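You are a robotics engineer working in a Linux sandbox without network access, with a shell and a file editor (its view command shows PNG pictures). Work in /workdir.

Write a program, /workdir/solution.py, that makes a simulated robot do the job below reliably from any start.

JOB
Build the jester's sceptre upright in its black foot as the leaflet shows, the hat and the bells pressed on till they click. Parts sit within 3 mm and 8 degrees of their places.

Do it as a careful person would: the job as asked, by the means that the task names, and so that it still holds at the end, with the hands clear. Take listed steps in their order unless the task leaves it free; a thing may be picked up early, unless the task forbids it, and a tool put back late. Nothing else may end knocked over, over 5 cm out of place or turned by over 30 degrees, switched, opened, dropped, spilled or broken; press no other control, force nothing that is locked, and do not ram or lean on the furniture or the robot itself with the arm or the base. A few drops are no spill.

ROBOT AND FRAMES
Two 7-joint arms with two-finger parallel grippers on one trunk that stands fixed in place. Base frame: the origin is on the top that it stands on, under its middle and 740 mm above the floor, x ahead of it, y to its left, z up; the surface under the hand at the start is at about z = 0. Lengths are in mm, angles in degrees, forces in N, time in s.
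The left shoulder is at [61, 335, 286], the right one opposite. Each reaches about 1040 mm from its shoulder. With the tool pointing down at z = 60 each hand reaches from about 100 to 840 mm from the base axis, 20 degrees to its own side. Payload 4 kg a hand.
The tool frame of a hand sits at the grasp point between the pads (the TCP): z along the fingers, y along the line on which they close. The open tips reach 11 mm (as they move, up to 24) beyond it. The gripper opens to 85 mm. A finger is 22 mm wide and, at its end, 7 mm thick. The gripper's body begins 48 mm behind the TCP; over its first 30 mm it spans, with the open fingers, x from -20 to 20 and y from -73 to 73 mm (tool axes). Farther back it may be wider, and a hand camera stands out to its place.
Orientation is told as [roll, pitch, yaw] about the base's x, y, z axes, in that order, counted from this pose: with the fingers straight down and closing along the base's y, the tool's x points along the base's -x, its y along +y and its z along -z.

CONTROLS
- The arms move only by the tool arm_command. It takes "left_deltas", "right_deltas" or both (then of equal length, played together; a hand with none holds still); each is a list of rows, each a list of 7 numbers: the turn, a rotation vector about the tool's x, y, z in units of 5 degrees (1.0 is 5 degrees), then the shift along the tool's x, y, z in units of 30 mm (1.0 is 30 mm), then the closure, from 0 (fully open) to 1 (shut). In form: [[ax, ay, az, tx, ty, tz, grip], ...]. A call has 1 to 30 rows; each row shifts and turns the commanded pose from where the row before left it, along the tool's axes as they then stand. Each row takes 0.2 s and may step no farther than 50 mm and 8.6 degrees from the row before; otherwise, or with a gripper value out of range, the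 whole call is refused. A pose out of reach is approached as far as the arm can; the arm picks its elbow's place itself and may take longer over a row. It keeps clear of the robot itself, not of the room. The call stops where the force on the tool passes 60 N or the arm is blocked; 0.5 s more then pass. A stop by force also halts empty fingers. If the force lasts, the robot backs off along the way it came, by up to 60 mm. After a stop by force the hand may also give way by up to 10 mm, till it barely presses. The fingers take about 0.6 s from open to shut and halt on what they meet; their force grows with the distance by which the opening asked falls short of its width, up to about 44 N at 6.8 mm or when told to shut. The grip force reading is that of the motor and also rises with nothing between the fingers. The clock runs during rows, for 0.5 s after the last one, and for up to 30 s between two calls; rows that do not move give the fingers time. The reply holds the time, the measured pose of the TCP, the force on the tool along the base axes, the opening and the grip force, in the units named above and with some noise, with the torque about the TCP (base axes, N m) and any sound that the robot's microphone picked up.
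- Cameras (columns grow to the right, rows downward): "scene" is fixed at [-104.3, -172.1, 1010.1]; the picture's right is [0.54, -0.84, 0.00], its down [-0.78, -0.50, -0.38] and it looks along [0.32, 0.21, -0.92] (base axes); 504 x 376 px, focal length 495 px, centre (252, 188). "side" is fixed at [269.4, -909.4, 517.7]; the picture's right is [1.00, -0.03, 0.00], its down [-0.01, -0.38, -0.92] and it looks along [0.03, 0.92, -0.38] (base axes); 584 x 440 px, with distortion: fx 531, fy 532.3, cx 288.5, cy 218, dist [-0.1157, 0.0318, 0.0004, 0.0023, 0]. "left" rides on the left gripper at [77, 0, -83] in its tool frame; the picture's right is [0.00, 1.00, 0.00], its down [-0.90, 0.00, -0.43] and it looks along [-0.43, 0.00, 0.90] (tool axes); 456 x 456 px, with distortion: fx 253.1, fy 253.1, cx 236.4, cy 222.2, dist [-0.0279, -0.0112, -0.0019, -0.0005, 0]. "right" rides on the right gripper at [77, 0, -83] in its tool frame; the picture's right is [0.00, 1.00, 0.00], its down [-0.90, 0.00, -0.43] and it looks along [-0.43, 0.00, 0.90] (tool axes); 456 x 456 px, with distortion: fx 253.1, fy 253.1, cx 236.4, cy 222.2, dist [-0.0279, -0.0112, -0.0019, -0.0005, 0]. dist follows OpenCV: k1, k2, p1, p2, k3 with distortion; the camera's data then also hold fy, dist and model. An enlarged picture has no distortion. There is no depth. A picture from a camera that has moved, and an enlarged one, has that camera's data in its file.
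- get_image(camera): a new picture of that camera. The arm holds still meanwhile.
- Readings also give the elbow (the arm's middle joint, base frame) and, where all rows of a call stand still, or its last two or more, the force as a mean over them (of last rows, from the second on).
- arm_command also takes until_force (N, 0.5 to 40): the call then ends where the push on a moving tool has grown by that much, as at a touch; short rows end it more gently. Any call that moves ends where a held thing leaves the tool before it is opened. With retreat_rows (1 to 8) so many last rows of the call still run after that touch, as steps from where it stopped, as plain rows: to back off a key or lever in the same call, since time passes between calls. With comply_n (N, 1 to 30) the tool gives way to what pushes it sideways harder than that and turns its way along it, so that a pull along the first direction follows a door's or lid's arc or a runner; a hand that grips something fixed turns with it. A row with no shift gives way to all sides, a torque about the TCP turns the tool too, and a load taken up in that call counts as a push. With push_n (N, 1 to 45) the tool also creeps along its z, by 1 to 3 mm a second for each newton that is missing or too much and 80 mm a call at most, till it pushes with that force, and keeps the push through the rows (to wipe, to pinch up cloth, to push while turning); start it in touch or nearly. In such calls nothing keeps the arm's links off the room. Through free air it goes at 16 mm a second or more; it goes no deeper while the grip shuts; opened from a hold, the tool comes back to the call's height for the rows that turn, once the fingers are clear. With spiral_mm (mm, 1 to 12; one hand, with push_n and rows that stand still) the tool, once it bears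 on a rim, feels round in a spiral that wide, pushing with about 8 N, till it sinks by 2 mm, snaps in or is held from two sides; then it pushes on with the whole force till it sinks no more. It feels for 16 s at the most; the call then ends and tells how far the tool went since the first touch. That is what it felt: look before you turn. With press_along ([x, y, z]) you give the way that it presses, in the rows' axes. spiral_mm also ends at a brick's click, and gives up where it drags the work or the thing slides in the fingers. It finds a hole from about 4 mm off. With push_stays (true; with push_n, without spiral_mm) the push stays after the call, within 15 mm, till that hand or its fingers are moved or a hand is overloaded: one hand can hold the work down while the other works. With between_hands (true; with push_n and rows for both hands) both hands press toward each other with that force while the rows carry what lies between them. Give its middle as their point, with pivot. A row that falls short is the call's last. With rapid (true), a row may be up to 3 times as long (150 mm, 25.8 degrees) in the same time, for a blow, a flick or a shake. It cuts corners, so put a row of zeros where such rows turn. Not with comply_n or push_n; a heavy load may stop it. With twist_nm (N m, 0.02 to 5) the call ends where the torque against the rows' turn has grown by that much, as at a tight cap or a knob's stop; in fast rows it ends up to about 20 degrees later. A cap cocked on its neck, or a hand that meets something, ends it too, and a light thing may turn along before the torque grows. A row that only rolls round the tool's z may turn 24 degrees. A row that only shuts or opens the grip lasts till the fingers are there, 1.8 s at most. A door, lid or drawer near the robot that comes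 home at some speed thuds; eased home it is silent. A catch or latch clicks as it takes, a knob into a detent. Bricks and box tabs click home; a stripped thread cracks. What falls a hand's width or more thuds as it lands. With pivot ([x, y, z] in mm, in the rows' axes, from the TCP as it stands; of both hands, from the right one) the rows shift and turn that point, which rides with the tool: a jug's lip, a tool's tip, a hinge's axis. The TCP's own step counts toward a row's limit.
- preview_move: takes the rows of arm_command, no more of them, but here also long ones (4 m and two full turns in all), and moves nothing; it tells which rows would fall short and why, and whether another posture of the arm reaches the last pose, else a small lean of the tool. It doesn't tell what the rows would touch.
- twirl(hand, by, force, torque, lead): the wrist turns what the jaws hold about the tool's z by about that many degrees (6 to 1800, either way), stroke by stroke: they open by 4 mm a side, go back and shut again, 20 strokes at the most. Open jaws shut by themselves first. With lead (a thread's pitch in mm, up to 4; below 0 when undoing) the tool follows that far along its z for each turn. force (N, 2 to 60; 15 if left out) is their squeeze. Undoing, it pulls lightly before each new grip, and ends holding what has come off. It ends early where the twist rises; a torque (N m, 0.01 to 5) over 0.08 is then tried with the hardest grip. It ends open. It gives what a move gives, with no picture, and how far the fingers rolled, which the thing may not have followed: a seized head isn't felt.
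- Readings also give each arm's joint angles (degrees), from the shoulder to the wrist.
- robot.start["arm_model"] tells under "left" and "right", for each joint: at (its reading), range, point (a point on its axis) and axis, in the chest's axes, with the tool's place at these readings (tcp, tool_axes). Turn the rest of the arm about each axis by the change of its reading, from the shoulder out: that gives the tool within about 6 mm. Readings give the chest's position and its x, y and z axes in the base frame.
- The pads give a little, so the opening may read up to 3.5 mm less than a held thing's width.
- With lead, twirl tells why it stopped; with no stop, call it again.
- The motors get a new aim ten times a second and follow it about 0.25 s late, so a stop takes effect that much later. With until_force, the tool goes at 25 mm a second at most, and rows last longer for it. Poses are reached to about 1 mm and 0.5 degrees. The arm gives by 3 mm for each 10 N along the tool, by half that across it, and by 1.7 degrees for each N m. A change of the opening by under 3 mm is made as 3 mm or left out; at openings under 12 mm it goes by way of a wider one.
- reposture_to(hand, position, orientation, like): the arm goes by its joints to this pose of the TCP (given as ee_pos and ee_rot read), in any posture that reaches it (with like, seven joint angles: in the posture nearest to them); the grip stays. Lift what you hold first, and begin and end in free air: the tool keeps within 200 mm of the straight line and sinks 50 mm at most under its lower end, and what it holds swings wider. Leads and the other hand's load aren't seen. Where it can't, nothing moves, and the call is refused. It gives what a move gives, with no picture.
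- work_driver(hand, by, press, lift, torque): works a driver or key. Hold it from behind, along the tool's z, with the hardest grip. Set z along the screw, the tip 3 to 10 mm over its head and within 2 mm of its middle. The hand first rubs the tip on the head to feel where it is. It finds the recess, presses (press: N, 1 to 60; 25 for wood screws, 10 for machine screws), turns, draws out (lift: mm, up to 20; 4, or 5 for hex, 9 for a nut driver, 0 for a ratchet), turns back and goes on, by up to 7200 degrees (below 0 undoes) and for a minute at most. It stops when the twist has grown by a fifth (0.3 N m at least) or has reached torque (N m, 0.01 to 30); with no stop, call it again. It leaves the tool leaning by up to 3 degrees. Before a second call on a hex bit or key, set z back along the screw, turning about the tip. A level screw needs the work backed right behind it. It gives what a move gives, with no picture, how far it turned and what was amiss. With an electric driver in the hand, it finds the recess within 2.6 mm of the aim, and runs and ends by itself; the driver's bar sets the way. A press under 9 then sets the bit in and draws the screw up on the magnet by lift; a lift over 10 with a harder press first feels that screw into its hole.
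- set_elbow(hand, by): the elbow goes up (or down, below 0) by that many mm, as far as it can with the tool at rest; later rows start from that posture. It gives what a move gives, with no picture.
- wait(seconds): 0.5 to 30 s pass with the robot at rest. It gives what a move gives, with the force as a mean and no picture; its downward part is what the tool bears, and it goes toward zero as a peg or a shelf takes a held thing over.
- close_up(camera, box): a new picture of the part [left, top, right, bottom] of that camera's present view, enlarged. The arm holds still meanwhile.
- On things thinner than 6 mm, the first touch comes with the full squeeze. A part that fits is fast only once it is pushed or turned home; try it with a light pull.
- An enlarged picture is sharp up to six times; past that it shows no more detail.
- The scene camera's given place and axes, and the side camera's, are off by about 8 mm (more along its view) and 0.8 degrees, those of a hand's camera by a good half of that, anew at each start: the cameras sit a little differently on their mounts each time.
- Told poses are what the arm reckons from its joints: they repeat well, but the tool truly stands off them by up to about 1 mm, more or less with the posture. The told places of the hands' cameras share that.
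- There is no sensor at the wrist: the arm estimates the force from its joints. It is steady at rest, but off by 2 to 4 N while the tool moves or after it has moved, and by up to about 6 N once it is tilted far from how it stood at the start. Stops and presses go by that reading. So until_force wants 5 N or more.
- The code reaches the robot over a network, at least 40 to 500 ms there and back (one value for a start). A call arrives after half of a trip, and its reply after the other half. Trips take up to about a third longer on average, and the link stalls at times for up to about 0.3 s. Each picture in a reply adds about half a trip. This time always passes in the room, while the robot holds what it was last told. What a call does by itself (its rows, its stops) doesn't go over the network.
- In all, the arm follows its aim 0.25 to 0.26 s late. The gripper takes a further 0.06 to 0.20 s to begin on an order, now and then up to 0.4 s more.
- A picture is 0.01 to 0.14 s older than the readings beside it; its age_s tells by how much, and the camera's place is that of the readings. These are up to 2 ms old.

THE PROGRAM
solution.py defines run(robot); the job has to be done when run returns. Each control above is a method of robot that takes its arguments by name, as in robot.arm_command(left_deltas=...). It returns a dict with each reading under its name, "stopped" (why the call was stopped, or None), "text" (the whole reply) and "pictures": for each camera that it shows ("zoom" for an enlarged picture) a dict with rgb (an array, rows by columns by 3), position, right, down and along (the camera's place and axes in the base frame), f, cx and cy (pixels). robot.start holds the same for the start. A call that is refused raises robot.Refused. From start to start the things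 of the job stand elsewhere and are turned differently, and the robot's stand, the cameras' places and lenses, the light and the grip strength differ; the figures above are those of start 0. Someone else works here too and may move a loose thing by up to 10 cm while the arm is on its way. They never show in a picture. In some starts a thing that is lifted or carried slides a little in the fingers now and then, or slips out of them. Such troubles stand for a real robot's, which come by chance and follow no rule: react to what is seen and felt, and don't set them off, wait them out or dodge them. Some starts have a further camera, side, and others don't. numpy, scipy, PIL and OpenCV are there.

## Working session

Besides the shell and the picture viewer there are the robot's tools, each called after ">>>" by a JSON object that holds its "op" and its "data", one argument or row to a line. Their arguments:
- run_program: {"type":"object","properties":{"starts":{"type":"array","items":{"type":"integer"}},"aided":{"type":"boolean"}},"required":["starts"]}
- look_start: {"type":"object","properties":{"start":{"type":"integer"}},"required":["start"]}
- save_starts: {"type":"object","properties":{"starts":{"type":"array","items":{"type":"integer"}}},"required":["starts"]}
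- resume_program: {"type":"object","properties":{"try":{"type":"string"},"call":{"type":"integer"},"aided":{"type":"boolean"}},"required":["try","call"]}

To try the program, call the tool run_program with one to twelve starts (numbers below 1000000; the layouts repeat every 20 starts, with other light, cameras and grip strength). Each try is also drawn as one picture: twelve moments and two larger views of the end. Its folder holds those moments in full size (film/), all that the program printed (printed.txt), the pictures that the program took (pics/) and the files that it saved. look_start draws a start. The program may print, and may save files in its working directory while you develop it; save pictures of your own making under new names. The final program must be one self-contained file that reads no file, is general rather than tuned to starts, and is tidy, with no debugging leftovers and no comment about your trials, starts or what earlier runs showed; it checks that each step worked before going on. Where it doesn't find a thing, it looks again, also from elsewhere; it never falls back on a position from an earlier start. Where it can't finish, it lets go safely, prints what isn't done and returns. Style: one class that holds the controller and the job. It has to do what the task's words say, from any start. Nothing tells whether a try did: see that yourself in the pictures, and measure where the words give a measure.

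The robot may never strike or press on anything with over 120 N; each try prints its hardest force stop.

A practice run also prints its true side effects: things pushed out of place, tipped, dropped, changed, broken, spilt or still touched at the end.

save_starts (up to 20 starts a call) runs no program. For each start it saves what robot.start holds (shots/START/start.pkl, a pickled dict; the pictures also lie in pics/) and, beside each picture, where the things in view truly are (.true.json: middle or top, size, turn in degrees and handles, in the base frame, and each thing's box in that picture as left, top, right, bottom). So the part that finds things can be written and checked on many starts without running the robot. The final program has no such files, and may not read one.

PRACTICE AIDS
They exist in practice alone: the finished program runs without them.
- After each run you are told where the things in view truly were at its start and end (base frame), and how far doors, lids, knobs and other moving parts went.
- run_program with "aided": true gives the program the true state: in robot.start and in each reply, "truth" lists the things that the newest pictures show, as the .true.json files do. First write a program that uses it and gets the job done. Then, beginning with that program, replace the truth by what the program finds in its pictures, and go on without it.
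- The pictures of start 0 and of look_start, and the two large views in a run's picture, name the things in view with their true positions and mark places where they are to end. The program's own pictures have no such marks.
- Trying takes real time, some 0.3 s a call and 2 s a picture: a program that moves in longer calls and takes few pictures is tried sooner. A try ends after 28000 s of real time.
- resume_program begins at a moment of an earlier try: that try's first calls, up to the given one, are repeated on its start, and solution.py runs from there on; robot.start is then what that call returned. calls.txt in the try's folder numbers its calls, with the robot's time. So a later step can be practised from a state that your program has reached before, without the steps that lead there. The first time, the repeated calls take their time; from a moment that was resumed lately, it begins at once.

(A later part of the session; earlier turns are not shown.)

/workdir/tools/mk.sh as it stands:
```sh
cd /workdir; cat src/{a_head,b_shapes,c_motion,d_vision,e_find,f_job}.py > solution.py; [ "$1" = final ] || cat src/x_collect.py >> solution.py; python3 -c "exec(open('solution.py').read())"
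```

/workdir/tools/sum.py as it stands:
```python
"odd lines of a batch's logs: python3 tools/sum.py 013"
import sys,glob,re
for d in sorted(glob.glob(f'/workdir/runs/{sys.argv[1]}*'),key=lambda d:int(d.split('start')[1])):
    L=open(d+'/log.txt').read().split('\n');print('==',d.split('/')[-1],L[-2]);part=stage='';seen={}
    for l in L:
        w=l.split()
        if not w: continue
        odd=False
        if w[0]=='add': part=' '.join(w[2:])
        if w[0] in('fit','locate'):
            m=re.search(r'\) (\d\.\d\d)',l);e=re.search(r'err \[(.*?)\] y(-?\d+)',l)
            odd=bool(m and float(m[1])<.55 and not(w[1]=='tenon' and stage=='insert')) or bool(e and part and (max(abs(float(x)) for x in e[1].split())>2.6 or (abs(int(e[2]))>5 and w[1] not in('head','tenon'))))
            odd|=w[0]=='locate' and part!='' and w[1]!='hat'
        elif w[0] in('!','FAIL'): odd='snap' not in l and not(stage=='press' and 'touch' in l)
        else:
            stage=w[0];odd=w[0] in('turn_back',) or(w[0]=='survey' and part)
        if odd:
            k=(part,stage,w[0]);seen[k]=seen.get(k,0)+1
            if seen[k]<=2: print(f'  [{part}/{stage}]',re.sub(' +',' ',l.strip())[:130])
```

>>> {"op": "run_program", "data": {
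  "starts": [100,105,106,107,108,109,110,111],
  "aided": true
}}

```text
start 100: the program ran to its end; ended at 878 s after 610 calls; force stops 0; side effects: none; picture: runs/038_start100/film.png
truly, at the start (base frame, mm): striped stick middle [318.0, -235.0, 117.0], turned -90.0 degrees; green bead middle [196.0, 65.0, 19.0], turned 165.0 degrees; yellow bead middle [160.0, 186.0, 19.0], turned -79.0 degrees; red bead middle [194.0, 142.0, 19.0], turned 164.0 degrees; large lilac ruff middle [308.0, 90.0, 23.0], turned -90.0 degrees; small pink ruff middle [298.0, 180.0, 23.0], turned -90.0 degrees; jester head middle [292.0, 8.0, 30.0], turned 12.0 degrees; jester hat middle [329.0, -134.0, 23.0], turned -26.0 degrees; gold bell middle [241.0, -200.0, 19.0], turned 63.0 degrees; gold bell middle [278.0, -46.0, 19.0], turned 77.0 degrees; gold bell middle [170.0, -134.0, 19.0], turned 135.0 degrees; teal painting t-shirt middle [470.0, -514.0, 36.0], its own corners (two of the hem, then the upper outer ends) [[549.0, -510.0, 5.0], [477.0, -518.0, 5.0], [421.0, -416.0, 5.0], [525.0, -591.0, 5.0]], the middle of its top edge [386.0, -491.0, 9.0], 20% lying open; shirt basket middle [473.0, -505.0, 45.0], turned 90.0 degrees; sceptre leaflet middle [510.0, -103.0, 133.0], turned -92.0 degrees; sceptre work board middle [243.0, -20.0, 18.0], turned -90.0 degrees; iron foot middle [198.0, -20.0, 26.0], turned -90.0 degrees
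truly, at the end (base frame, mm): striped stick middle [198.0, -20.0, 123.0], turned -90.0 degrees; green bead middle [199.0, -19.0, 119.0], turned 172.0 degrees; yellow bead middle [198.0, -20.0, 134.0], turned -71.0 degrees; red bead middle [198.0, -20.0, 150.0], turned 166.0 degrees; large lilac ruff middle [199.0, -20.0, 162.0], turned -89.0 degrees; small pink ruff middle [199.0, -20.0, 169.0], turned -90.0 degrees; jester head middle [198.0, -19.0, 191.0], turned -88.0 degrees; jester hat middle [198.0, -20.0, 236.0], turned -89.0 degrees; gold bell middle [198.0, 20.0, 258.0], turned 18.0 degrees; gold bell middle [199.0, -60.0, 258.0], turned 71.0 degrees; gold bell middle [198.0, -20.0, 263.0], turned 135.0 degrees; folded teal t-shirt middle [213.0, -555.0, 31.0], turned -89.0 degrees; folded teal t-shirt middle [223.0, -551.0, 10.0], turned -91.0 degrees; red tape gun middle [87.0, -786.0, 29.0], turned 10.0 degrees; teal painting t-shirt middle [470.0, -514.0, 36.0], its own corners (two of the hem, then the upper outer ends) [[549.0, -510.0, 5.0], [477.0, -518.0, 5.0], [421.0, -416.0, 5.0], [525.0, -591.0, 5.0]], the middle of its top edge [386.0, -491.0, 9.0], 20% lying open; shirt basket middle [473.0, -505.0, 45.0], turned 90.0 degrees
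Trouble: the stick slipped out of the fingers
Trouble: the fingers missed the green bead
The sceptre is built.

start 105: the program ran to its end; ended at 1154 s after 622 calls; force stops 0; side effects: none; picture: runs/038_start105/film.png
truly, at the start (base frame, mm): striped stick middle [418.0, -335.0, 117.0], turned -90.0 degrees; green bead middle [356.0, -322.0, 19.0], turned 20.0 degrees; yellow bead middle [269.0, 84.0, 19.0], turned -46.0 degrees; red bead middle [309.0, 34.0, 19.0], turned 115.0 degrees; large lilac ruff middle [408.0, -10.0, 23.0], turned -90.0 degrees; small pink ruff middle [398.0, 80.0, 23.0], turned -90.0 degrees; jester head middle [431.0, -127.0, 30.0], turned 59.0 degrees; jester hat middle [388.0, -235.0, 36.0], turned -90.0 degrees; gold bell middle [269.0, -226.0, 19.0], turned -112.0 degrees; gold bell middle [429.0, -199.0, 19.0], turned 8.0 degrees; gold bell middle [267.0, -29.0, 19.0], turned -162.0 degrees; sceptre leaflet middle [609.0, -167.0, 133.0], turned -87.0 degrees; sceptre work board middle [343.0, -120.0, 18.0], turned -90.0 degrees; iron foot middle [298.0, -120.0, 26.0], turned -90.0 degrees; teal painting t-shirt middle [570.0, -614.0, 36.0], its own corners (two of the hem, then the upper outer ends) [[649.0, -609.0, 5.0], [577.0, -618.0, 5.0], [521.0, -516.0, 5.0], [625.0, -691.0, 5.0]], the middle of its top edge [486.0, -591.0, 9.0], 20% lying open; shirt basket middle [573.0, -605.0, 45.0], turned 90.0 degrees
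truly, at the end (base frame, mm): striped stick middle [298.0, -120.0, 123.0], turned -90.0 degrees; green bead middle [298.0, -119.0, 119.0], turned -39.0 degrees; yellow bead middle [299.0, -120.0, 134.0], turned -66.0 degrees; red bead middle [299.0, -120.0, 150.0], turned 118.0 degrees; large lilac ruff middle [299.0, -119.0, 162.0], turned -89.0 degrees; small pink ruff middle [299.0, -120.0, 169.0], turned -89.0 degrees; jester head middle [298.0, -119.0, 191.0], turned -88.0 degrees; jester hat middle [298.0, -120.0, 236.0], turned -89.0 degrees; gold bell middle [298.0, -80.0, 258.0], turned -143.0 degrees; gold bell middle [298.0, -120.0, 263.0], turned 11.0 degrees; gold bell middle [299.0, -160.0, 258.0], turned -177.0 degrees; folded teal t-shirt middle [313.0, -655.0, 31.0], turned -89.0 degrees; folded teal t-shirt middle [323.0, -651.0, 10.0], turned -91.0 degrees; red tape gun middle [187.0, -886.0, 29.0], turned 10.0 degrees; teal painting t-shirt middle [570.0, -614.0, 36.0], its own corners (two of the hem, then the upper outer ends) [[649.0, -609.0, 5.0], [577.0, -618.0, 5.0], [521.0, -516.0, 5.0], [625.0, -691.0, 5.0]], the middle of its top edge [486.0, -591.0, 9.0], 20% lying open; shirt basket middle [573.0, -605.0, 45.0], turned 90.0 degrees
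Trouble: the stick slipped out of the fingers
Trouble: the fingers missed the yellow bead
The sceptre is built.

start 106: the program ran to its end; ended at 841 s after 642 calls; force stops 0; side effects: none; picture: runs/038_start106/film.png
truly, at the start (base frame, mm): striped stick middle [368.0, -185.0, 117.0], turned -90.0 degrees; green bead middle [203.0, 123.0, 19.0], turned 22.0 degrees; yellow bead middle [224.0, 176.0, 19.0], turned -176.0 degrees; red bead middle [265.0, -58.0, 19.0], turned 166.0 degrees; large lilac ruff middle [358.0, 140.0, 23.0], turned -90.0 degrees; small pink ruff middle [348.0, 230.0, 23.0], turned -90.0 degrees; jester head middle [348.0, 3.0, 30.0], turned 88.0 degrees; jester hat middle [338.0, -85.0, 36.0], turned -90.0 degrees; gold bell middle [219.0, -109.0, 19.0], turned 38.0 degrees; gold bell middle [293.0, -139.0, 19.0], turned 178.0 degrees; gold bell middle [209.0, -149.0, 19.0], turned 95.0 degrees; sceptre leaflet middle [549.0, -6.0, 133.0], turned -87.0 degrees; sceptre work board middle [293.0, 30.0, 18.0], turned -90.0 degrees; iron foot middle [248.0, 30.0, 26.0], turned -90.0 degrees
truly, at the end (base frame, mm): striped stick middle [248.0, 30.0, 123.0], turned 90.0 degrees; green bead middle [247.0, 30.0, 119.0], turned 18.0 degrees; yellow bead middle [248.0, 31.0, 134.0], turned 176.0 degrees; red bead middle [248.0, 30.0, 150.0], turned 118.0 degrees; large lilac ruff middle [247.0, 30.0, 162.0], turned -90.0 degrees; small pink ruff middle [248.0, 30.0, 169.0], turned -90.0 degrees; jester head middle [248.0, 30.0, 191.0], turned -90.0 degrees; jester hat middle [248.0, 30.0, 237.0], turned -90.0 degrees; gold bell middle [248.0, 70.0, 259.0], turned 98.0 degrees; gold bell middle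 [248.0, -10.0, 259.0], turned -122.0 degrees; gold bell middle [248.0, 30.0, 264.0], turned 98.0 degrees; folded teal t-shirt middle [263.0, -505.0, 31.0], turned -89.0 degrees; red tape gun middle [137.0, -736.0, 29.0], turned 10.0 degrees; folded teal t-shirt middle [273.0, -501.0, 10.0], turned -91.0 degrees; teal painting t-shirt middle [520.0, -464.0, 36.0], its own corners (two of the hem, then the upper outer ends) [[599.0, -460.0, 5.0], [527.0, -468.0, 5.0], [471.0, -366.0, 5.0], [575.0, -541.0, 5.0]], the middle of its top edge [436.0, -441.0, 9.0], 20% lying open; brown carton left top flap middle [228.0, -910.0, 8.0], turned to 0.0 degrees (shut 90.0, open 0.0)
truly, parts that move: brown carton left top flap turns from 90 (shut) to 0 (open) degrees: 0 at the start, 0 to 0 on the way, 0 at the end
Trouble: the stick slipped out of the fingers
Trouble: the right hand was stopped (stopped in row 5 (right hand): the held thing left the tool; the commanded pose is now the measured one)
Trouble: the fingers missed the bell 1
The sceptre is built.

start 107: the program ran to its end; ended at 920 s after 645 calls; force stops 0; side effects: none; picture: runs/038_start107/film.png
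truly, at the start (base frame, mm): striped stick middle [318.0, -235.0, 117.0], turned -90.0 degrees; green bead middle [199.0, 99.0, 19.0], turned -100.0 degrees; yellow bead middle [193.0, 167.0, 19.0], turned 135.0 degrees; red bead middle [250.0, 77.0, 19.0], turned 104.0 degrees; large lilac ruff middle [308.0, 90.0, 23.0], turned -90.0 degrees; small pink ruff middle [298.0, 180.0, 23.0], turned -90.0 degrees; jester head middle [308.0, -20.0, 30.0], turned -90.0 degrees; jester hat middle [326.0, -147.0, 23.0], turned -11.0 degrees; gold bell middle [203.0, -169.0, 19.0], turned 88.0 degrees; gold bell middle [238.0, -156.0, 19.0], turned 70.0 degrees; gold bell middle [157.0, -121.0, 19.0], turned -148.0 degrees; sceptre leaflet middle [512.0, -68.0, 133.0], turned -91.0 degrees; sceptre work board middle [243.0, -20.0, 18.0], turned -90.0 degrees; iron foot middle [198.0, -20.0, 26.0], turned -90.0 degrees; teal painting t-shirt middle [470.0, -514.0, 36.0], its own corners (two of the hem, then the upper outer ends) [[549.0, -510.0, 5.0], [477.0, -518.0, 5.0], [421.0, -416.0, 5.0], [525.0, -591.0, 5.0]], the middle of its top edge [386.0, -491.0, 9.0], 20% lying open; shirt basket middle [473.0, -505.0, 45.0], turned 90.0 degrees
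truly, at the end (base frame, mm): striped stick middle [198.0, -20.0, 123.0], turned 90.0 degrees; green bead middle [198.0, -20.0, 119.0], turned -105.0 degrees; yellow bead middle [198.0, -20.0, 134.0], turned 137.0 degrees; red bead middle [198.0, -19.0, 150.0], turned 97.0 degrees; large lilac ruff middle [197.0, -20.0, 162.0], turned -90.0 degrees; small pink ruff middle [198.0, -19.0, 169.0], turned -90.0 degrees; jester head middle [198.0, -20.0, 191.0], turned -90.0 degrees; jester hat middle [198.0, -20.0, 236.0], turned -90.0 degrees; gold bell middle [198.0, -60.0, 258.0], turned 38.0 degrees; gold bell middle [198.0, -20.0, 263.0], turned 70.0 degrees; gold bell middle [198.0, 20.0, 258.0], turned -147.0 degrees; folded teal t-shirt middle [213.0, -555.0, 31.0], turned -89.0 degrees; folded teal t-shirt middle [223.0, -551.0, 10.0], turned -91.0 degrees; red tape gun middle [87.0, -786.0, 29.0], turned 10.0 degrees; teal painting t-shirt middle [470.0, -514.0, 36.0], its own corners (two of the hem, then the upper outer ends) [[549.0, -510.0, 5.0], [477.0, -518.0, 5.0], [421.0, -416.0, 5.0], [525.0, -591.0, 5.0]], the middle of its top edge [386.0, -491.0, 9.0], 20% lying open; shirt basket middle [473.0, -505.0, 45.0], turned 90.0 degrees
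Trouble: the stick slipped out of the fingers
The sceptre is built.

start 108: the program ran to its end; ended at 146 s after 98 calls; force stops 0; side effects: none; picture: runs/038_start108/film.png
truly, at the start (base frame, mm): striped stick middle [368.0, -185.0, 117.0], turned -90.0 degrees; green bead middle [223.0, 156.0, 19.0], turned 31.0 degrees; yellow bead middle [302.0, 109.0, 19.0], turned 80.0 degrees; red bead middle [291.0, 167.0, 19.0], turned -90.0 degrees; large lilac ruff middle [358.0, 140.0, 23.0], turned -90.0 degrees; small pink ruff middle [348.0, 230.0, 23.0], turned -90.0 degrees; jester head middle [358.0, 30.0, 30.0], turned -90.0 degrees; jester hat middle [338.0, -85.0, 36.0], turned -90.0 degrees; gold bell middle [296.0, -138.0, 19.0], turned -21.0 degrees; gold bell middle [280.0, -177.0, 19.0], turned -9.0 degrees; gold bell middle [208.0, -126.0, 19.0], turned -178.0 degrees; sceptre leaflet middle [559.0, 61.0, 133.0], turned -94.0 degrees; teal painting t-shirt middle [520.0, -464.0, 36.0], its own corners (two of the hem, then the upper outer ends) [[599.0, -460.0, 5.0], [527.0, -468.0, 5.0], [471.0, -366.0, 5.0], [575.0, -541.0, 5.0]], the middle of its top edge [436.0, -441.0, 9.0], 20% lying open; shirt basket middle [523.0, -455.0, 45.0], turned 90.0 degrees; sceptre work board middle [293.0, 30.0, 18.0], turned -90.0 degrees; iron foot middle [248.0, 30.0, 26.0], turned -90.0 degrees
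truly, at the end (base frame, mm): striped stick middle [319.0, 82.0, 22.0], turned 3.0 degrees; green bead middle [223.0, 156.0, 19.0], turned 31.0 degrees; yellow bead middle [301.0, 109.0, 19.0], turned 80.0 degrees; red bead middle [291.0, 167.0, 19.0], turned -90.0 degrees; large lilac ruff middle [357.0, 135.0, 23.0], turned -93.0 degrees; small pink ruff middle [348.0, 230.0, 23.0], turned -90.0 degrees; jester head middle [358.0, 30.0, 30.0], turned -90.0 degrees; jester hat middle [338.0, -85.0, 36.0], turned -90.0 degrees; gold bell middle [296.0, -138.0, 19.0], turned -21.0 degrees; gold bell middle [280.0, -177.0, 19.0], turned -9.0 degrees; gold bell middle [208.0, -126.0, 19.0], turned -178.0 degrees; folded teal t-shirt middle [263.0, -505.0, 31.0], turned -89.0 degrees; red tape gun middle [137.0, -736.0, 29.0], turned 10.0 degrees; folded teal t-shirt middle [273.0, -501.0, 10.0], turned -91.0 degrees; teal painting t-shirt middle [520.0, -464.0, 36.0], its own corners (two of the hem, then the upper outer ends) [[599.0, -460.0, 5.0], [527.0, -468.0, 5.0], [471.0, -366.0, 5.0], [575.0, -541.0, 5.0]], the middle of its top edge [436.0, -441.0, 9.0], 20% lying open; brown carton left top flap middle [228.0, -910.0, 8.0], turned to 0.0 degrees (shut 90.0, open 0.0)
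truly, parts that move: brown carton left top flap turns from 90 (shut) to 0 (open) degrees: 0 at the start, 0 to 0 on the way, 0 at the end
Trouble: the stick slipped out of the fingers
Trouble: no hand can take the stick where it is
Trouble: no hand can take the stick where it is
Trouble: no hand can take the stick where it is
Trouble: no hand can take the stick where it is
Trouble: no hand can take the stick where it is
Not done: stick, green bead, yellow bead, red bead, lilac ruff, pink ruff, head, hat, bell 1, bell 2, bell 3

start 109: the program ran to its end; ended at 1050 s after 620 calls; force stops 0; side effects: none; picture: runs/038_start109/film.png
truly, at the start (base frame, mm): striped stick middle [418.0, -285.0, 117.0], turned -90.0 degrees; green bead middle [351.0, 12.0, 19.0], turned 173.0 degrees; yellow bead middle [294.0, -172.0, 19.0], turned -177.0 degrees; red bead middle [271.0, -234.0, 19.0], turned -155.0 degrees; large lilac ruff middle [408.0, 40.0, 23.0], turned -90.0 degrees; small pink ruff middle [398.0, 130.0, 23.0], turned -90.0 degrees; jester head middle [394.0, -45.0, 30.0], turned -166.0 degrees; jester hat middle [415.0, -220.0, 23.0], turned -16.0 degrees; gold bell middle [365.0, -144.0, 19.0], turned -9.0 degrees; gold bell middle [337.0, -218.0, 19.0], turned -18.0 degrees; gold bell middle [298.0, -275.0, 19.0], turned -90.0 degrees; teal painting t-shirt middle [570.0, -564.0, 36.0], its own corners (two of the hem, then the upper outer ends) [[649.0, -560.0, 5.0], [577.0, -568.0, 5.0], [521.0, -466.0, 5.0], [625.0, -641.0, 5.0]], the middle of its top edge [486.0, -541.0, 9.0], 20% lying open; shirt basket middle [573.0, -555.0, 45.0], turned 90.0 degrees; folded teal t-shirt middle [313.0, -605.0, 31.0], turned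 -89.0 degrees; sceptre leaflet middle [621.0, -63.0, 133.0], turned -86.0 degrees; folded teal t-shirt middle [323.0, -601.0, 10.0], turned -91.0 degrees
truly, at the end (base frame, mm): striped stick middle [298.0, -70.0, 123.0], turned -90.0 degrees; green bead middle [298.0, -70.0, 119.0], turned -175.0 degrees; yellow bead middle [299.0, -70.0, 134.0], turned -166.0 degrees; red bead middle [298.0, -70.0, 150.0], turned -157.0 degrees; large lilac ruff middle [298.0, -70.0, 162.0], turned -92.0 degrees; small pink ruff middle [298.0, -70.0, 169.0], turned -91.0 degrees; jester head middle [298.0, -70.0, 191.0], turned -90.0 degrees; jester hat middle [298.0, -70.0, 236.0], turned -91.0 degrees; gold bell middle [297.0, -110.0, 258.0], turned 51.0 degrees; gold bell middle [299.0, -30.0, 258.0], turned -33.0 degrees; gold bell middle [298.0, -70.0, 263.0], turned -90.0 degrees; folded teal t-shirt middle [313.0, -605.0, 31.0], turned -89.0 degrees; folded teal t-shirt middle [323.0, -601.0, 10.0], turned -91.0 degrees; red tape gun middle [187.0, -836.0, 29.0], turned 10.0 degrees; teal painting t-shirt middle [570.0, -564.0, 36.0], its own corners (two of the hem, then the upper outer ends) [[649.0, -560.0, 5.0], [577.0, -568.0, 5.0], [521.0, -466.0, 5.0], [625.0, -641.0, 5.0]], the middle of its top edge [486.0, -541.0, 9.0], 20% lying open
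Trouble: the stick slipped out of the fingers
The sceptre is built.

start 110: the program ran to its end; ended at 986 s after 705 calls; force stops 0; side effects: none; picture: runs/038_start110/film.png
truly, at the start (base frame, mm): striped stick middle [318.0, -335.0, 117.0], turned -90.0 degrees; green bead middle [188.0, -15.0, 19.0], turned -90.0 degrees; yellow bead middle [210.0, 47.0, 19.0], turned -90.0 degrees; red bead middle [303.0, -69.0, 19.0], turned 3.0 degrees; large lilac ruff middle [308.0, -10.0, 23.0], turned -90.0 degrees; small pink ruff middle [298.0, 80.0, 23.0], turned -90.0 degrees; jester head middle [174.0, -231.0, 30.0], turned 39.0 degrees; jester hat middle [324.0, -227.0, 23.0], turned -121.0 degrees; gold bell middle [227.0, -44.0, 19.0], turned -56.0 degrees; gold bell middle [247.0, -318.0, 19.0], turned 70.0 degrees; gold bell middle [198.0, -325.0, 19.0], turned -90.0 degrees; teal painting t-shirt middle [470.0, -614.0, 36.0], its own corners (two of the hem, then the upper outer ends) [[549.0, -610.0, 5.0], [477.0, -618.0, 5.0], [421.0, -516.0, 5.0], [525.0, -691.0, 5.0]], the middle of its top edge [386.0, -591.0, 9.0], 20% lying open; sceptre leaflet middle [522.0, -192.0, 133.0], turned -87.0 degrees; shirt basket middle [473.0, -605.0, 45.0], turned 90.0 degrees; folded teal t-shirt middle [213.0, -655.0, 31.0], turned -89.0 degrees; folded teal t-shirt middle [223.0, -651.0, 10.0], turned -91.0 degrees
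truly, at the end (base frame, mm): striped stick middle [198.0, -120.0, 123.0], turned 90.0 degrees; green bead middle [198.0, -120.0, 119.0], turned -96.0 degrees; yellow bead middle [198.0, -120.0, 134.0], turned -90.0 degrees; red bead middle [197.0, -120.0, 150.0], turned -4.0 degrees; large lilac ruff middle [198.0, -120.0, 162.0], turned -90.0 degrees; small pink ruff middle [197.0, -120.0, 169.0], turned -91.0 degrees; jester head middle [198.0, -120.0, 191.0], turned -89.0 degrees; jester hat middle [198.0, -120.0, 236.0], turned -89.0 degrees; gold bell middle [198.0, -160.0, 258.0], turned -41.0 degrees; gold bell middle [197.0, -80.0, 258.0], turned 71.0 degrees; gold bell middle [198.0, -120.0, 263.0], turned -90.0 degrees; folded teal t-shirt middle [213.0, -655.0, 31.0], turned -89.0 degrees; folded teal t-shirt middle [223.0, -651.0, 10.0], turned -91.0 degrees; teal painting t-shirt middle [470.0, -614.0, 36.0], its own corners (two of the hem, then the upper outer ends) [[549.0, -610.0, 5.0], [477.0, -618.0, 5.0], [421.0, -516.0, 5.0], [525.0, -691.0, 5.0]], the middle of its top edge [386.0, -591.0, 9.0], 20% lying open; shirt basket middle [473.0, -605.0, 45.0], turned 90.0 degrees; red tape gun middle [87.0, -886.0, 29.0], turned 10.0 degrees
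Trouble: the stick slipped out of the fingers
Trouble: the left hand finds no clear way
The sceptre is built.

start 111: the program ran to its end; ended at 490 s after 363 calls; force stops 0; side effects: none; picture: runs/038_start111/film.png
truly, at the start (base frame, mm): striped stick middle [368.0, -285.0, 117.0], turned -90.0 degrees; green bead middle [259.0, 117.0, 19.0], turned 14.0 degrees; yellow bead middle [210.0, 83.0, 19.0], turned -88.0 degrees; red bead middle [291.0, 67.0, 19.0], turned -90.0 degrees; large lilac ruff middle [358.0, 40.0, 23.0], turned -90.0 degrees; small pink ruff middle [348.0, 130.0, 23.0], turned -90.0 degrees; jester head middle [359.0, -38.0, 30.0], turned 52.0 degrees; jester hat middle [338.0, -185.0, 36.0], turned -90.0 degrees; gold bell middle [281.0, -215.0, 19.0], turned -118.0 degrees; gold bell middle [221.0, -210.0, 19.0], turned -59.0 degrees; gold bell middle [262.0, -149.0, 19.0], turned -28.0 degrees; sceptre leaflet middle [566.0, -158.0, 133.0], turned -87.0 degrees; teal painting t-shirt middle [520.0, -564.0, 36.0], its own corners (two of the hem, then the upper outer ends) [[599.0, -560.0, 5.0], [527.0, -568.0, 5.0], [471.0, -466.0, 5.0], [575.0, -641.0, 5.0]], the middle of its top edge [436.0, -541.0, 9.0], 20% lying open; shirt basket middle [523.0, -555.0, 45.0], turned 90.0 degrees; sceptre work board middle [293.0, -70.0, 18.0], turned -90.0 degrees; iron foot middle [248.0, -70.0, 26.0], turned -90.0 degrees
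truly, at the end (base frame, mm): striped stick middle [248.0, -70.0, 123.0], turned -90.0 degrees; green bead middle [247.0, -69.0, 119.0], turned 5.0 degrees; yellow bead middle [248.0, -70.0, 134.0], turned -82.0 degrees; red bead middle [248.0, -70.0, 150.0], turned -95.0 degrees; large lilac ruff middle [248.0, -69.0, 162.0], turned -90.0 degrees; small pink ruff middle [248.0, -70.0, 169.0], turned -90.0 degrees; jester head middle [248.0, -70.0, 191.0], turned -90.0 degrees; jester hat middle [330.0, -96.0, 36.0], turned -91.0 degrees; gold bell middle [281.0, -215.0, 19.0], turned -118.0 degrees; gold bell middle [221.0, -210.0, 19.0], turned -59.0 degrees; gold bell middle [262.0, -149.0, 19.0], turned -28.0 degrees; folded teal t-shirt middle [263.0, -605.0, 31.0], turned -89.0 degrees; folded teal t-shirt middle [273.0, -601.0, 10.0], turned -91.0 degrees; red tape gun middle [137.0, -836.0, 29.0], turned 10.0 degrees; teal painting t-shirt middle [520.0, -564.0, 36.0], its own corners (two of the hem, then the upper outer ends) [[599.0, -560.0, 5.0], [527.0, -568.0, 5.0], [471.0, -466.0, 5.0], [575.0, -641.0, 5.0]], the middle of its top edge [436.0, -541.0, 9.0], 20% lying open; shirt basket middle [523.0, -555.0, 45.0], turned 90.0 degrees
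Trouble: the stick slipped out of the fingers
Trouble: no hand can take the hat where it is
Trouble: no hand can take the hat where it is
Trouble: no hand can take the hat where it is
Trouble: no hand can take the hat where it is
Trouble: no hand can take the hat where it is
Trouble: no hand can take the hat where it is
Not done: hat, bell 1, bell 2, bell 3
```

```bash
cd /workdir && bash tools/mk.sh final && python3 tools/lint.py; wc -l src/*.py solution.py; python3 tools/sum.py 038 | head -80
```

```text
undefined attrs set() unused {'__init__', 'build'}
unused globals set()
mount undefined {'trouble'} unused set()
persist undefined {'trouble'} unused set()
   141 src/a_head.py
   221 src/b_shapes.py
   333 src/c_motion.py
   219 src/d_vision.py
   212 src/e_find.py
   441 src/f_job.py
    73 src/x_collect.py
  1567 solution.py
  3207 total
== 038_start100 real 1069 cpu 79
  [stick/grip] FAIL (practice drop) stick [ 248. -110. 247.]
  [stick/grip] FAIL add #75 the stick slipped out of the fingers
  [stick/survey] survey #77 right ['stick']
  [stick/survey] locate stick 17 (273.0,-121.8,19.5 y93.3 t88.0) err [-1.9 -0.1 0.1] y1 T88
  [stick/survey] locate bell 3 17 (287.4,-45.1,11.0 y0.0 t0.0) err [-0.6 -0.1 -0.5] y0 T0
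  [stick/park] fit stick 19 (271.6,-122.0,19.4 y93.4 t88.0) 0.59 err [-3.2 -0.2 0. ] y1 T88
  [stick/insert] fit stick 25 (173.0,-238.1,50.6 y-155.7 t0.7) 0.85 err [-3. -2.1 -1.4] y-17 T0
  [stick/insert] fit stick 26 (174.3,-238.2,38.7 y-156.2 t0.1) 0.85 err [-0.4 -0. -1.4] y-17 T1
  [stick/examine] fit stick 29 (177.0,-238.0,10.9 y-156.2 t0.1) 0.83 err [-1. -1. -0.1] y-17 T0
  [stick/examine] fit stick 30 (176.7,-238.0,10.9 y-156.2 t0.1) 0.79 err [-1.3 -1. -0.1] y-17 T0
  [stick/grip] fit handle 31 (176.5,-237.9,71.5 y-156.2 t0.1) 0.88 err [-1.5 -0.9 -0.5] y-17 T0
  [green bead/grip] FAIL add #185 the fingers missed the green bead
  [green bead/examine] locate green bead 40 (239.2,100.4,11.0 y0.0 t0.0) err [ 0.2 -0.6 -0. ] y0 T0
  [hat/park] locate hat 97 (342.5,-116.3,33.2 y57.2 t113.5) err [ 0. -1.8 0.4] y-6 T113
  [hat/turn_back] turn_back #423 hat 37.9
== 038_start105 real 1364 cpu 78
  [stick/grip] FAIL (practice drop) stick [ 377. -259. 247.]
  [stick/grip] ! 75 arm_command heard: thud
  [stick/grip] FAIL add #77 the stick slipped out of the fingers
  [stick/survey] survey #79 right ['stick']
  [stick/survey] locate stick 17 (396.9,-441.0,19.5 y104.2 t88.0) err [0.8 0.8 0.1] y1 T88
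  [stick/survey] locate green bead 17 (339.0,-333.4,11.0 y0.0 t0.0) err [ 1. 0.6 -0. ] y0 T0
  [stick/examine] fit stick 23 (397.2,-441.8,18.7 y86.6 t87.8) 0.74 err [ 1.2 -0. -0.5] y-16 T88
  [stick/examine] fit stick 23 (397.2,-441.8,18.6 y83.9 t87.8) 0.74 err [ 1.2 -0. -0.4] y-19 T88
  [stick/insert] fit stick 25 (279.0,-304.3,51.8 y63.4 t0.1) 0.85 err [ 0. 0.7 -0.2] y7 T0
  [stick/insert] fit stick 26 (278.0,-304.4,39.3 y63.4 t0.1) 0.87 err [1. 0.6 0.3] y7 T0
  [stick/grip] fit handle 31 (278.1,-304.7,71.0 y63.4 t0.2) 0.85 err [ 1.1 0.3 -0. ] y7 T0
  [yellow bead/grip] FAIL add #214 the fingers missed the yellow bead
  [yellow bead/examine] locate yellow bead 49 (263.5,30.1,11.0 y-0.0 t0.0) err [0.5 0.1 0. ] y-0 T0
== 038_start106 real 996 cpu 81
  [stick/grip] FAIL (practice drop) stick [276. -20. 247.]
  [stick/grip] FAIL add #79 the stick slipped out of the fingers
  [stick/survey] survey #81 right ['stick']
  [stick/survey] locate stick 17 (312.5,-27.8,19.5 y76.7 t88.0) err [-0.1 3.4 -2.9] y-168 T86
  [stick/survey] locate red bead 17 (241.1,-102.8,11.0 y0.0 t0.0) err [-1.9 0.2 -0. ] y0 T0
  [stick/park] fit stick 19 (313.5,-30.8,20.2 y76.8 t88.4) 0.65 err [ 0.9 0.4 -2.9] y-168 T86
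  [stick/park] fit stick 23 (313.6,-29.9,18.4 y93.3 t85.8) 0.72 err [ 1. 1.1 -0.1] y-152 T86
  [stick/insert] fit stick 25 (263.1,239.3,51.8 y108.2 t1.2) 0.92 err [ 1.1 4.3 -0.2] y-86 T0
  [stick/insert] fit stick 26 (261.8,236.7,38.8 y108.5 t0.1) 0.91 err [ 1.6 3.1 -0.2] y-86 T1
  [stick/examine] locate stick 28 (262.5,232.1,15.0 y0.0 t0.0) err [0.5 0.1 4. ] y165 T0
  [stick/examine] locate green bead 28 (203.1,123.3,11.0 y0.0 t0.0) err [0.1 0.3 0. ] y0 T0
  [stick/examine] fit stick 29 (262.0,232.4,14.9 y0.0 t0.1) 0.55 err [-0. 0.4 3.9] y165 T0
  [stick/examine] fit stick 30 (263.4,232.6,14.9 y0.0 t0.1) 0.64 err [1.4 0.6 3.9] y165 T0
  [stick/grip] fit handle 31 (262.6,232.8,72.2 y-0.0 t0.1) 0.86 err [0.6 0.8 0.2] y165 T0
  [stick/inspect] fit stick 36 (248.7,30.7,20.9 y0.0 t0.1) 0.79 err [ 0.7 0.7 -0.1] y-180 T0
  [green bead/measure_sceptre] fit tip 41 (247.2,30.2,21.0 y0.0 t0.0) 0.79 err [-0.8 0.2 -0. ] y-180 T0
  [yellow bead/measure_sceptre] ! 213 arm_command heard: thud
  [yellow bead/measure_sceptre] ! 213 arm_command stopped in row 5 (right hand): the held thing left the tool; the commanded pose is now the measured one
  [yellow bead/measure_sceptre] FAIL add #213 the right hand was stopped (stopped in row 5 (right hand): the held thing left the tool; the commanded pose is now t
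  [yellow bead/survey] survey #215 right ['yellow bead']
  [yellow bead/survey] locate yellow bead 51 (240.3,172.8,11.0 y0.0 t0.0) err [-1.7 -0.2 -0. ] y0 T0
  [yellow bead/examine] fit ball of yellow bead 57 (241.2,173.0,11.1 y-0.0 t0.0) 0.50
  [yellow bead/examine] fit ball of yellow bead 57 (241.2,173.0,11.1 y-0.0 t0.0) 0.50
  [yellow bead/measure_sceptre] fit tip 60 (248.7,31.1,21.0 y0.0 t0.5) 0.70 err [ 0.7 1.1 -0. ] y-180 T0
  [red bead/measure_sceptre] fit tip 69 (250.0,31.1,21.0 y0.0 t0.4) 0.68 err [ 2. 1.1 -0. ] y-180 T0
  [lilac ruff/measure_sceptre] fit tip 78 (249.1,31.0,21.0 y0.0 t0.1) 0.79 err [ 1.1 1. -0. ] y-180 T0
  [pink ruff/measure_sceptre] fit tip 87 (248.5,30.9,21.0 y0.0 t0.1) 0.76 err [ 0.5 0.9 -0. ] y-180 T0
  [head/examine] locate head 93 (357.0,4.7,11.0 y-0.0 t0.0) err [1. 1.7 0. ] y-176 T0
  [head/measure_sceptre] fit tip 97 (249.0,30.6,21.0 y0.0 t0.1) 0.75 err [ 1. 0.6 -0. ] y-180 T0
  [hat/measure_sceptre] fit tip 106 (248.3,30.9,21.0 y0.0 t0.1) 0.70 err [ 0.3 0.9 -0. ] y-180 T0
  [bell 1/grip] FAIL add #478 the fingers missed the bell 1
  [bell 1/examine] locate bell 1 115 (233.5,-195.7,11.0 y0.0 t0.0) err [ 1.5 1.3 -0.5] y0 T0
== 038_start107 real 1172 cpu 91
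  [stick/grip] FAIL (practice drop) stick [ 255. -123. 247.]
  [stick/grip] FAIL add #73 the stick slipped out of the fingers
  [stick/survey] survey #75 right ['stick']
  [stick/survey] locate stick 17 (282.8,-123.1,19.5 y-106.2 t88.0) err [ 0.4 -1. 1.1] y-177 T88
  [stick/park] fit stick 19 (283.7,-119.6,19.0 y-106.2 t87.7) 0.44 err [1.2 2.5 1. ] y-177 T88
  [stick/park] fit stick 23 (285.7,-119.9,25.0 y-127.2 t92.3) 0.54 err [ 0.8 3. -1. ] y162 T88
  [stick/insert] fit stick 25 (162.0,-240.8,52.4 y-157.0 t1.8) 0.66 err [-5.6 -2.3 0.4] y159 T2
  [stick/insert] fit stick 26 (166.8,-238.9,38.1 y-157.9 t0.7) 0.72 err [-2.5 -0.2 0.1] y158 T1
  [stick/examine] locate bell 3 28 (207.6,-244.5,11.0 y0.0 t0.0) err [ 0.6 3.5 -0.5] y0 T0
  [stick/examine] fit stick 29 (166.5,-235.8,10.8 y-158.0 t0.2) 0.90 err [ 0.5 2.2 -0.2] y159 T0
  [stick/examine] fit stick 30 (166.4,-235.5,10.8 y-158.0 t0.2) 0.79 err [ 0.4 2.5 -0.2] y159 T0
  [stick/grip] fit handle 31 (166.1,-235.3,70.1 y-158.0 t0.4) 0.91 err [ 0.1 2.7 -0.9] y159 T0
  [stick/grip] fit tenon 31 (166.3,-235.3,70.1 y-135.3 t0.4) 0.90 err [ 0.3 2.7 -0.9] y-178 T0
  [stick/inspect] fit stick 37 (198.2,-18.1,21.1 y-0.3 t0.1) 0.77 err [0.2 1.9 0.1] y180 T0
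  [green bead/measure_sceptre] fit tip 42 (198.1,-20.8,21.0 y-0.3 t0.0) 0.79 err [ 0.1 -0.8 -0. ] y180 T0
  [yellow bead/measure_sceptre] fit tip 51 (198.5,-17.1,21.0 y-0.3 t0.9) 0.46 err [ 0.5 2.9 -0. ] y180 T0Exception ignored on flushing sys.stdout:
BrokenPipeError: [Errno 32] Broken pipe
```

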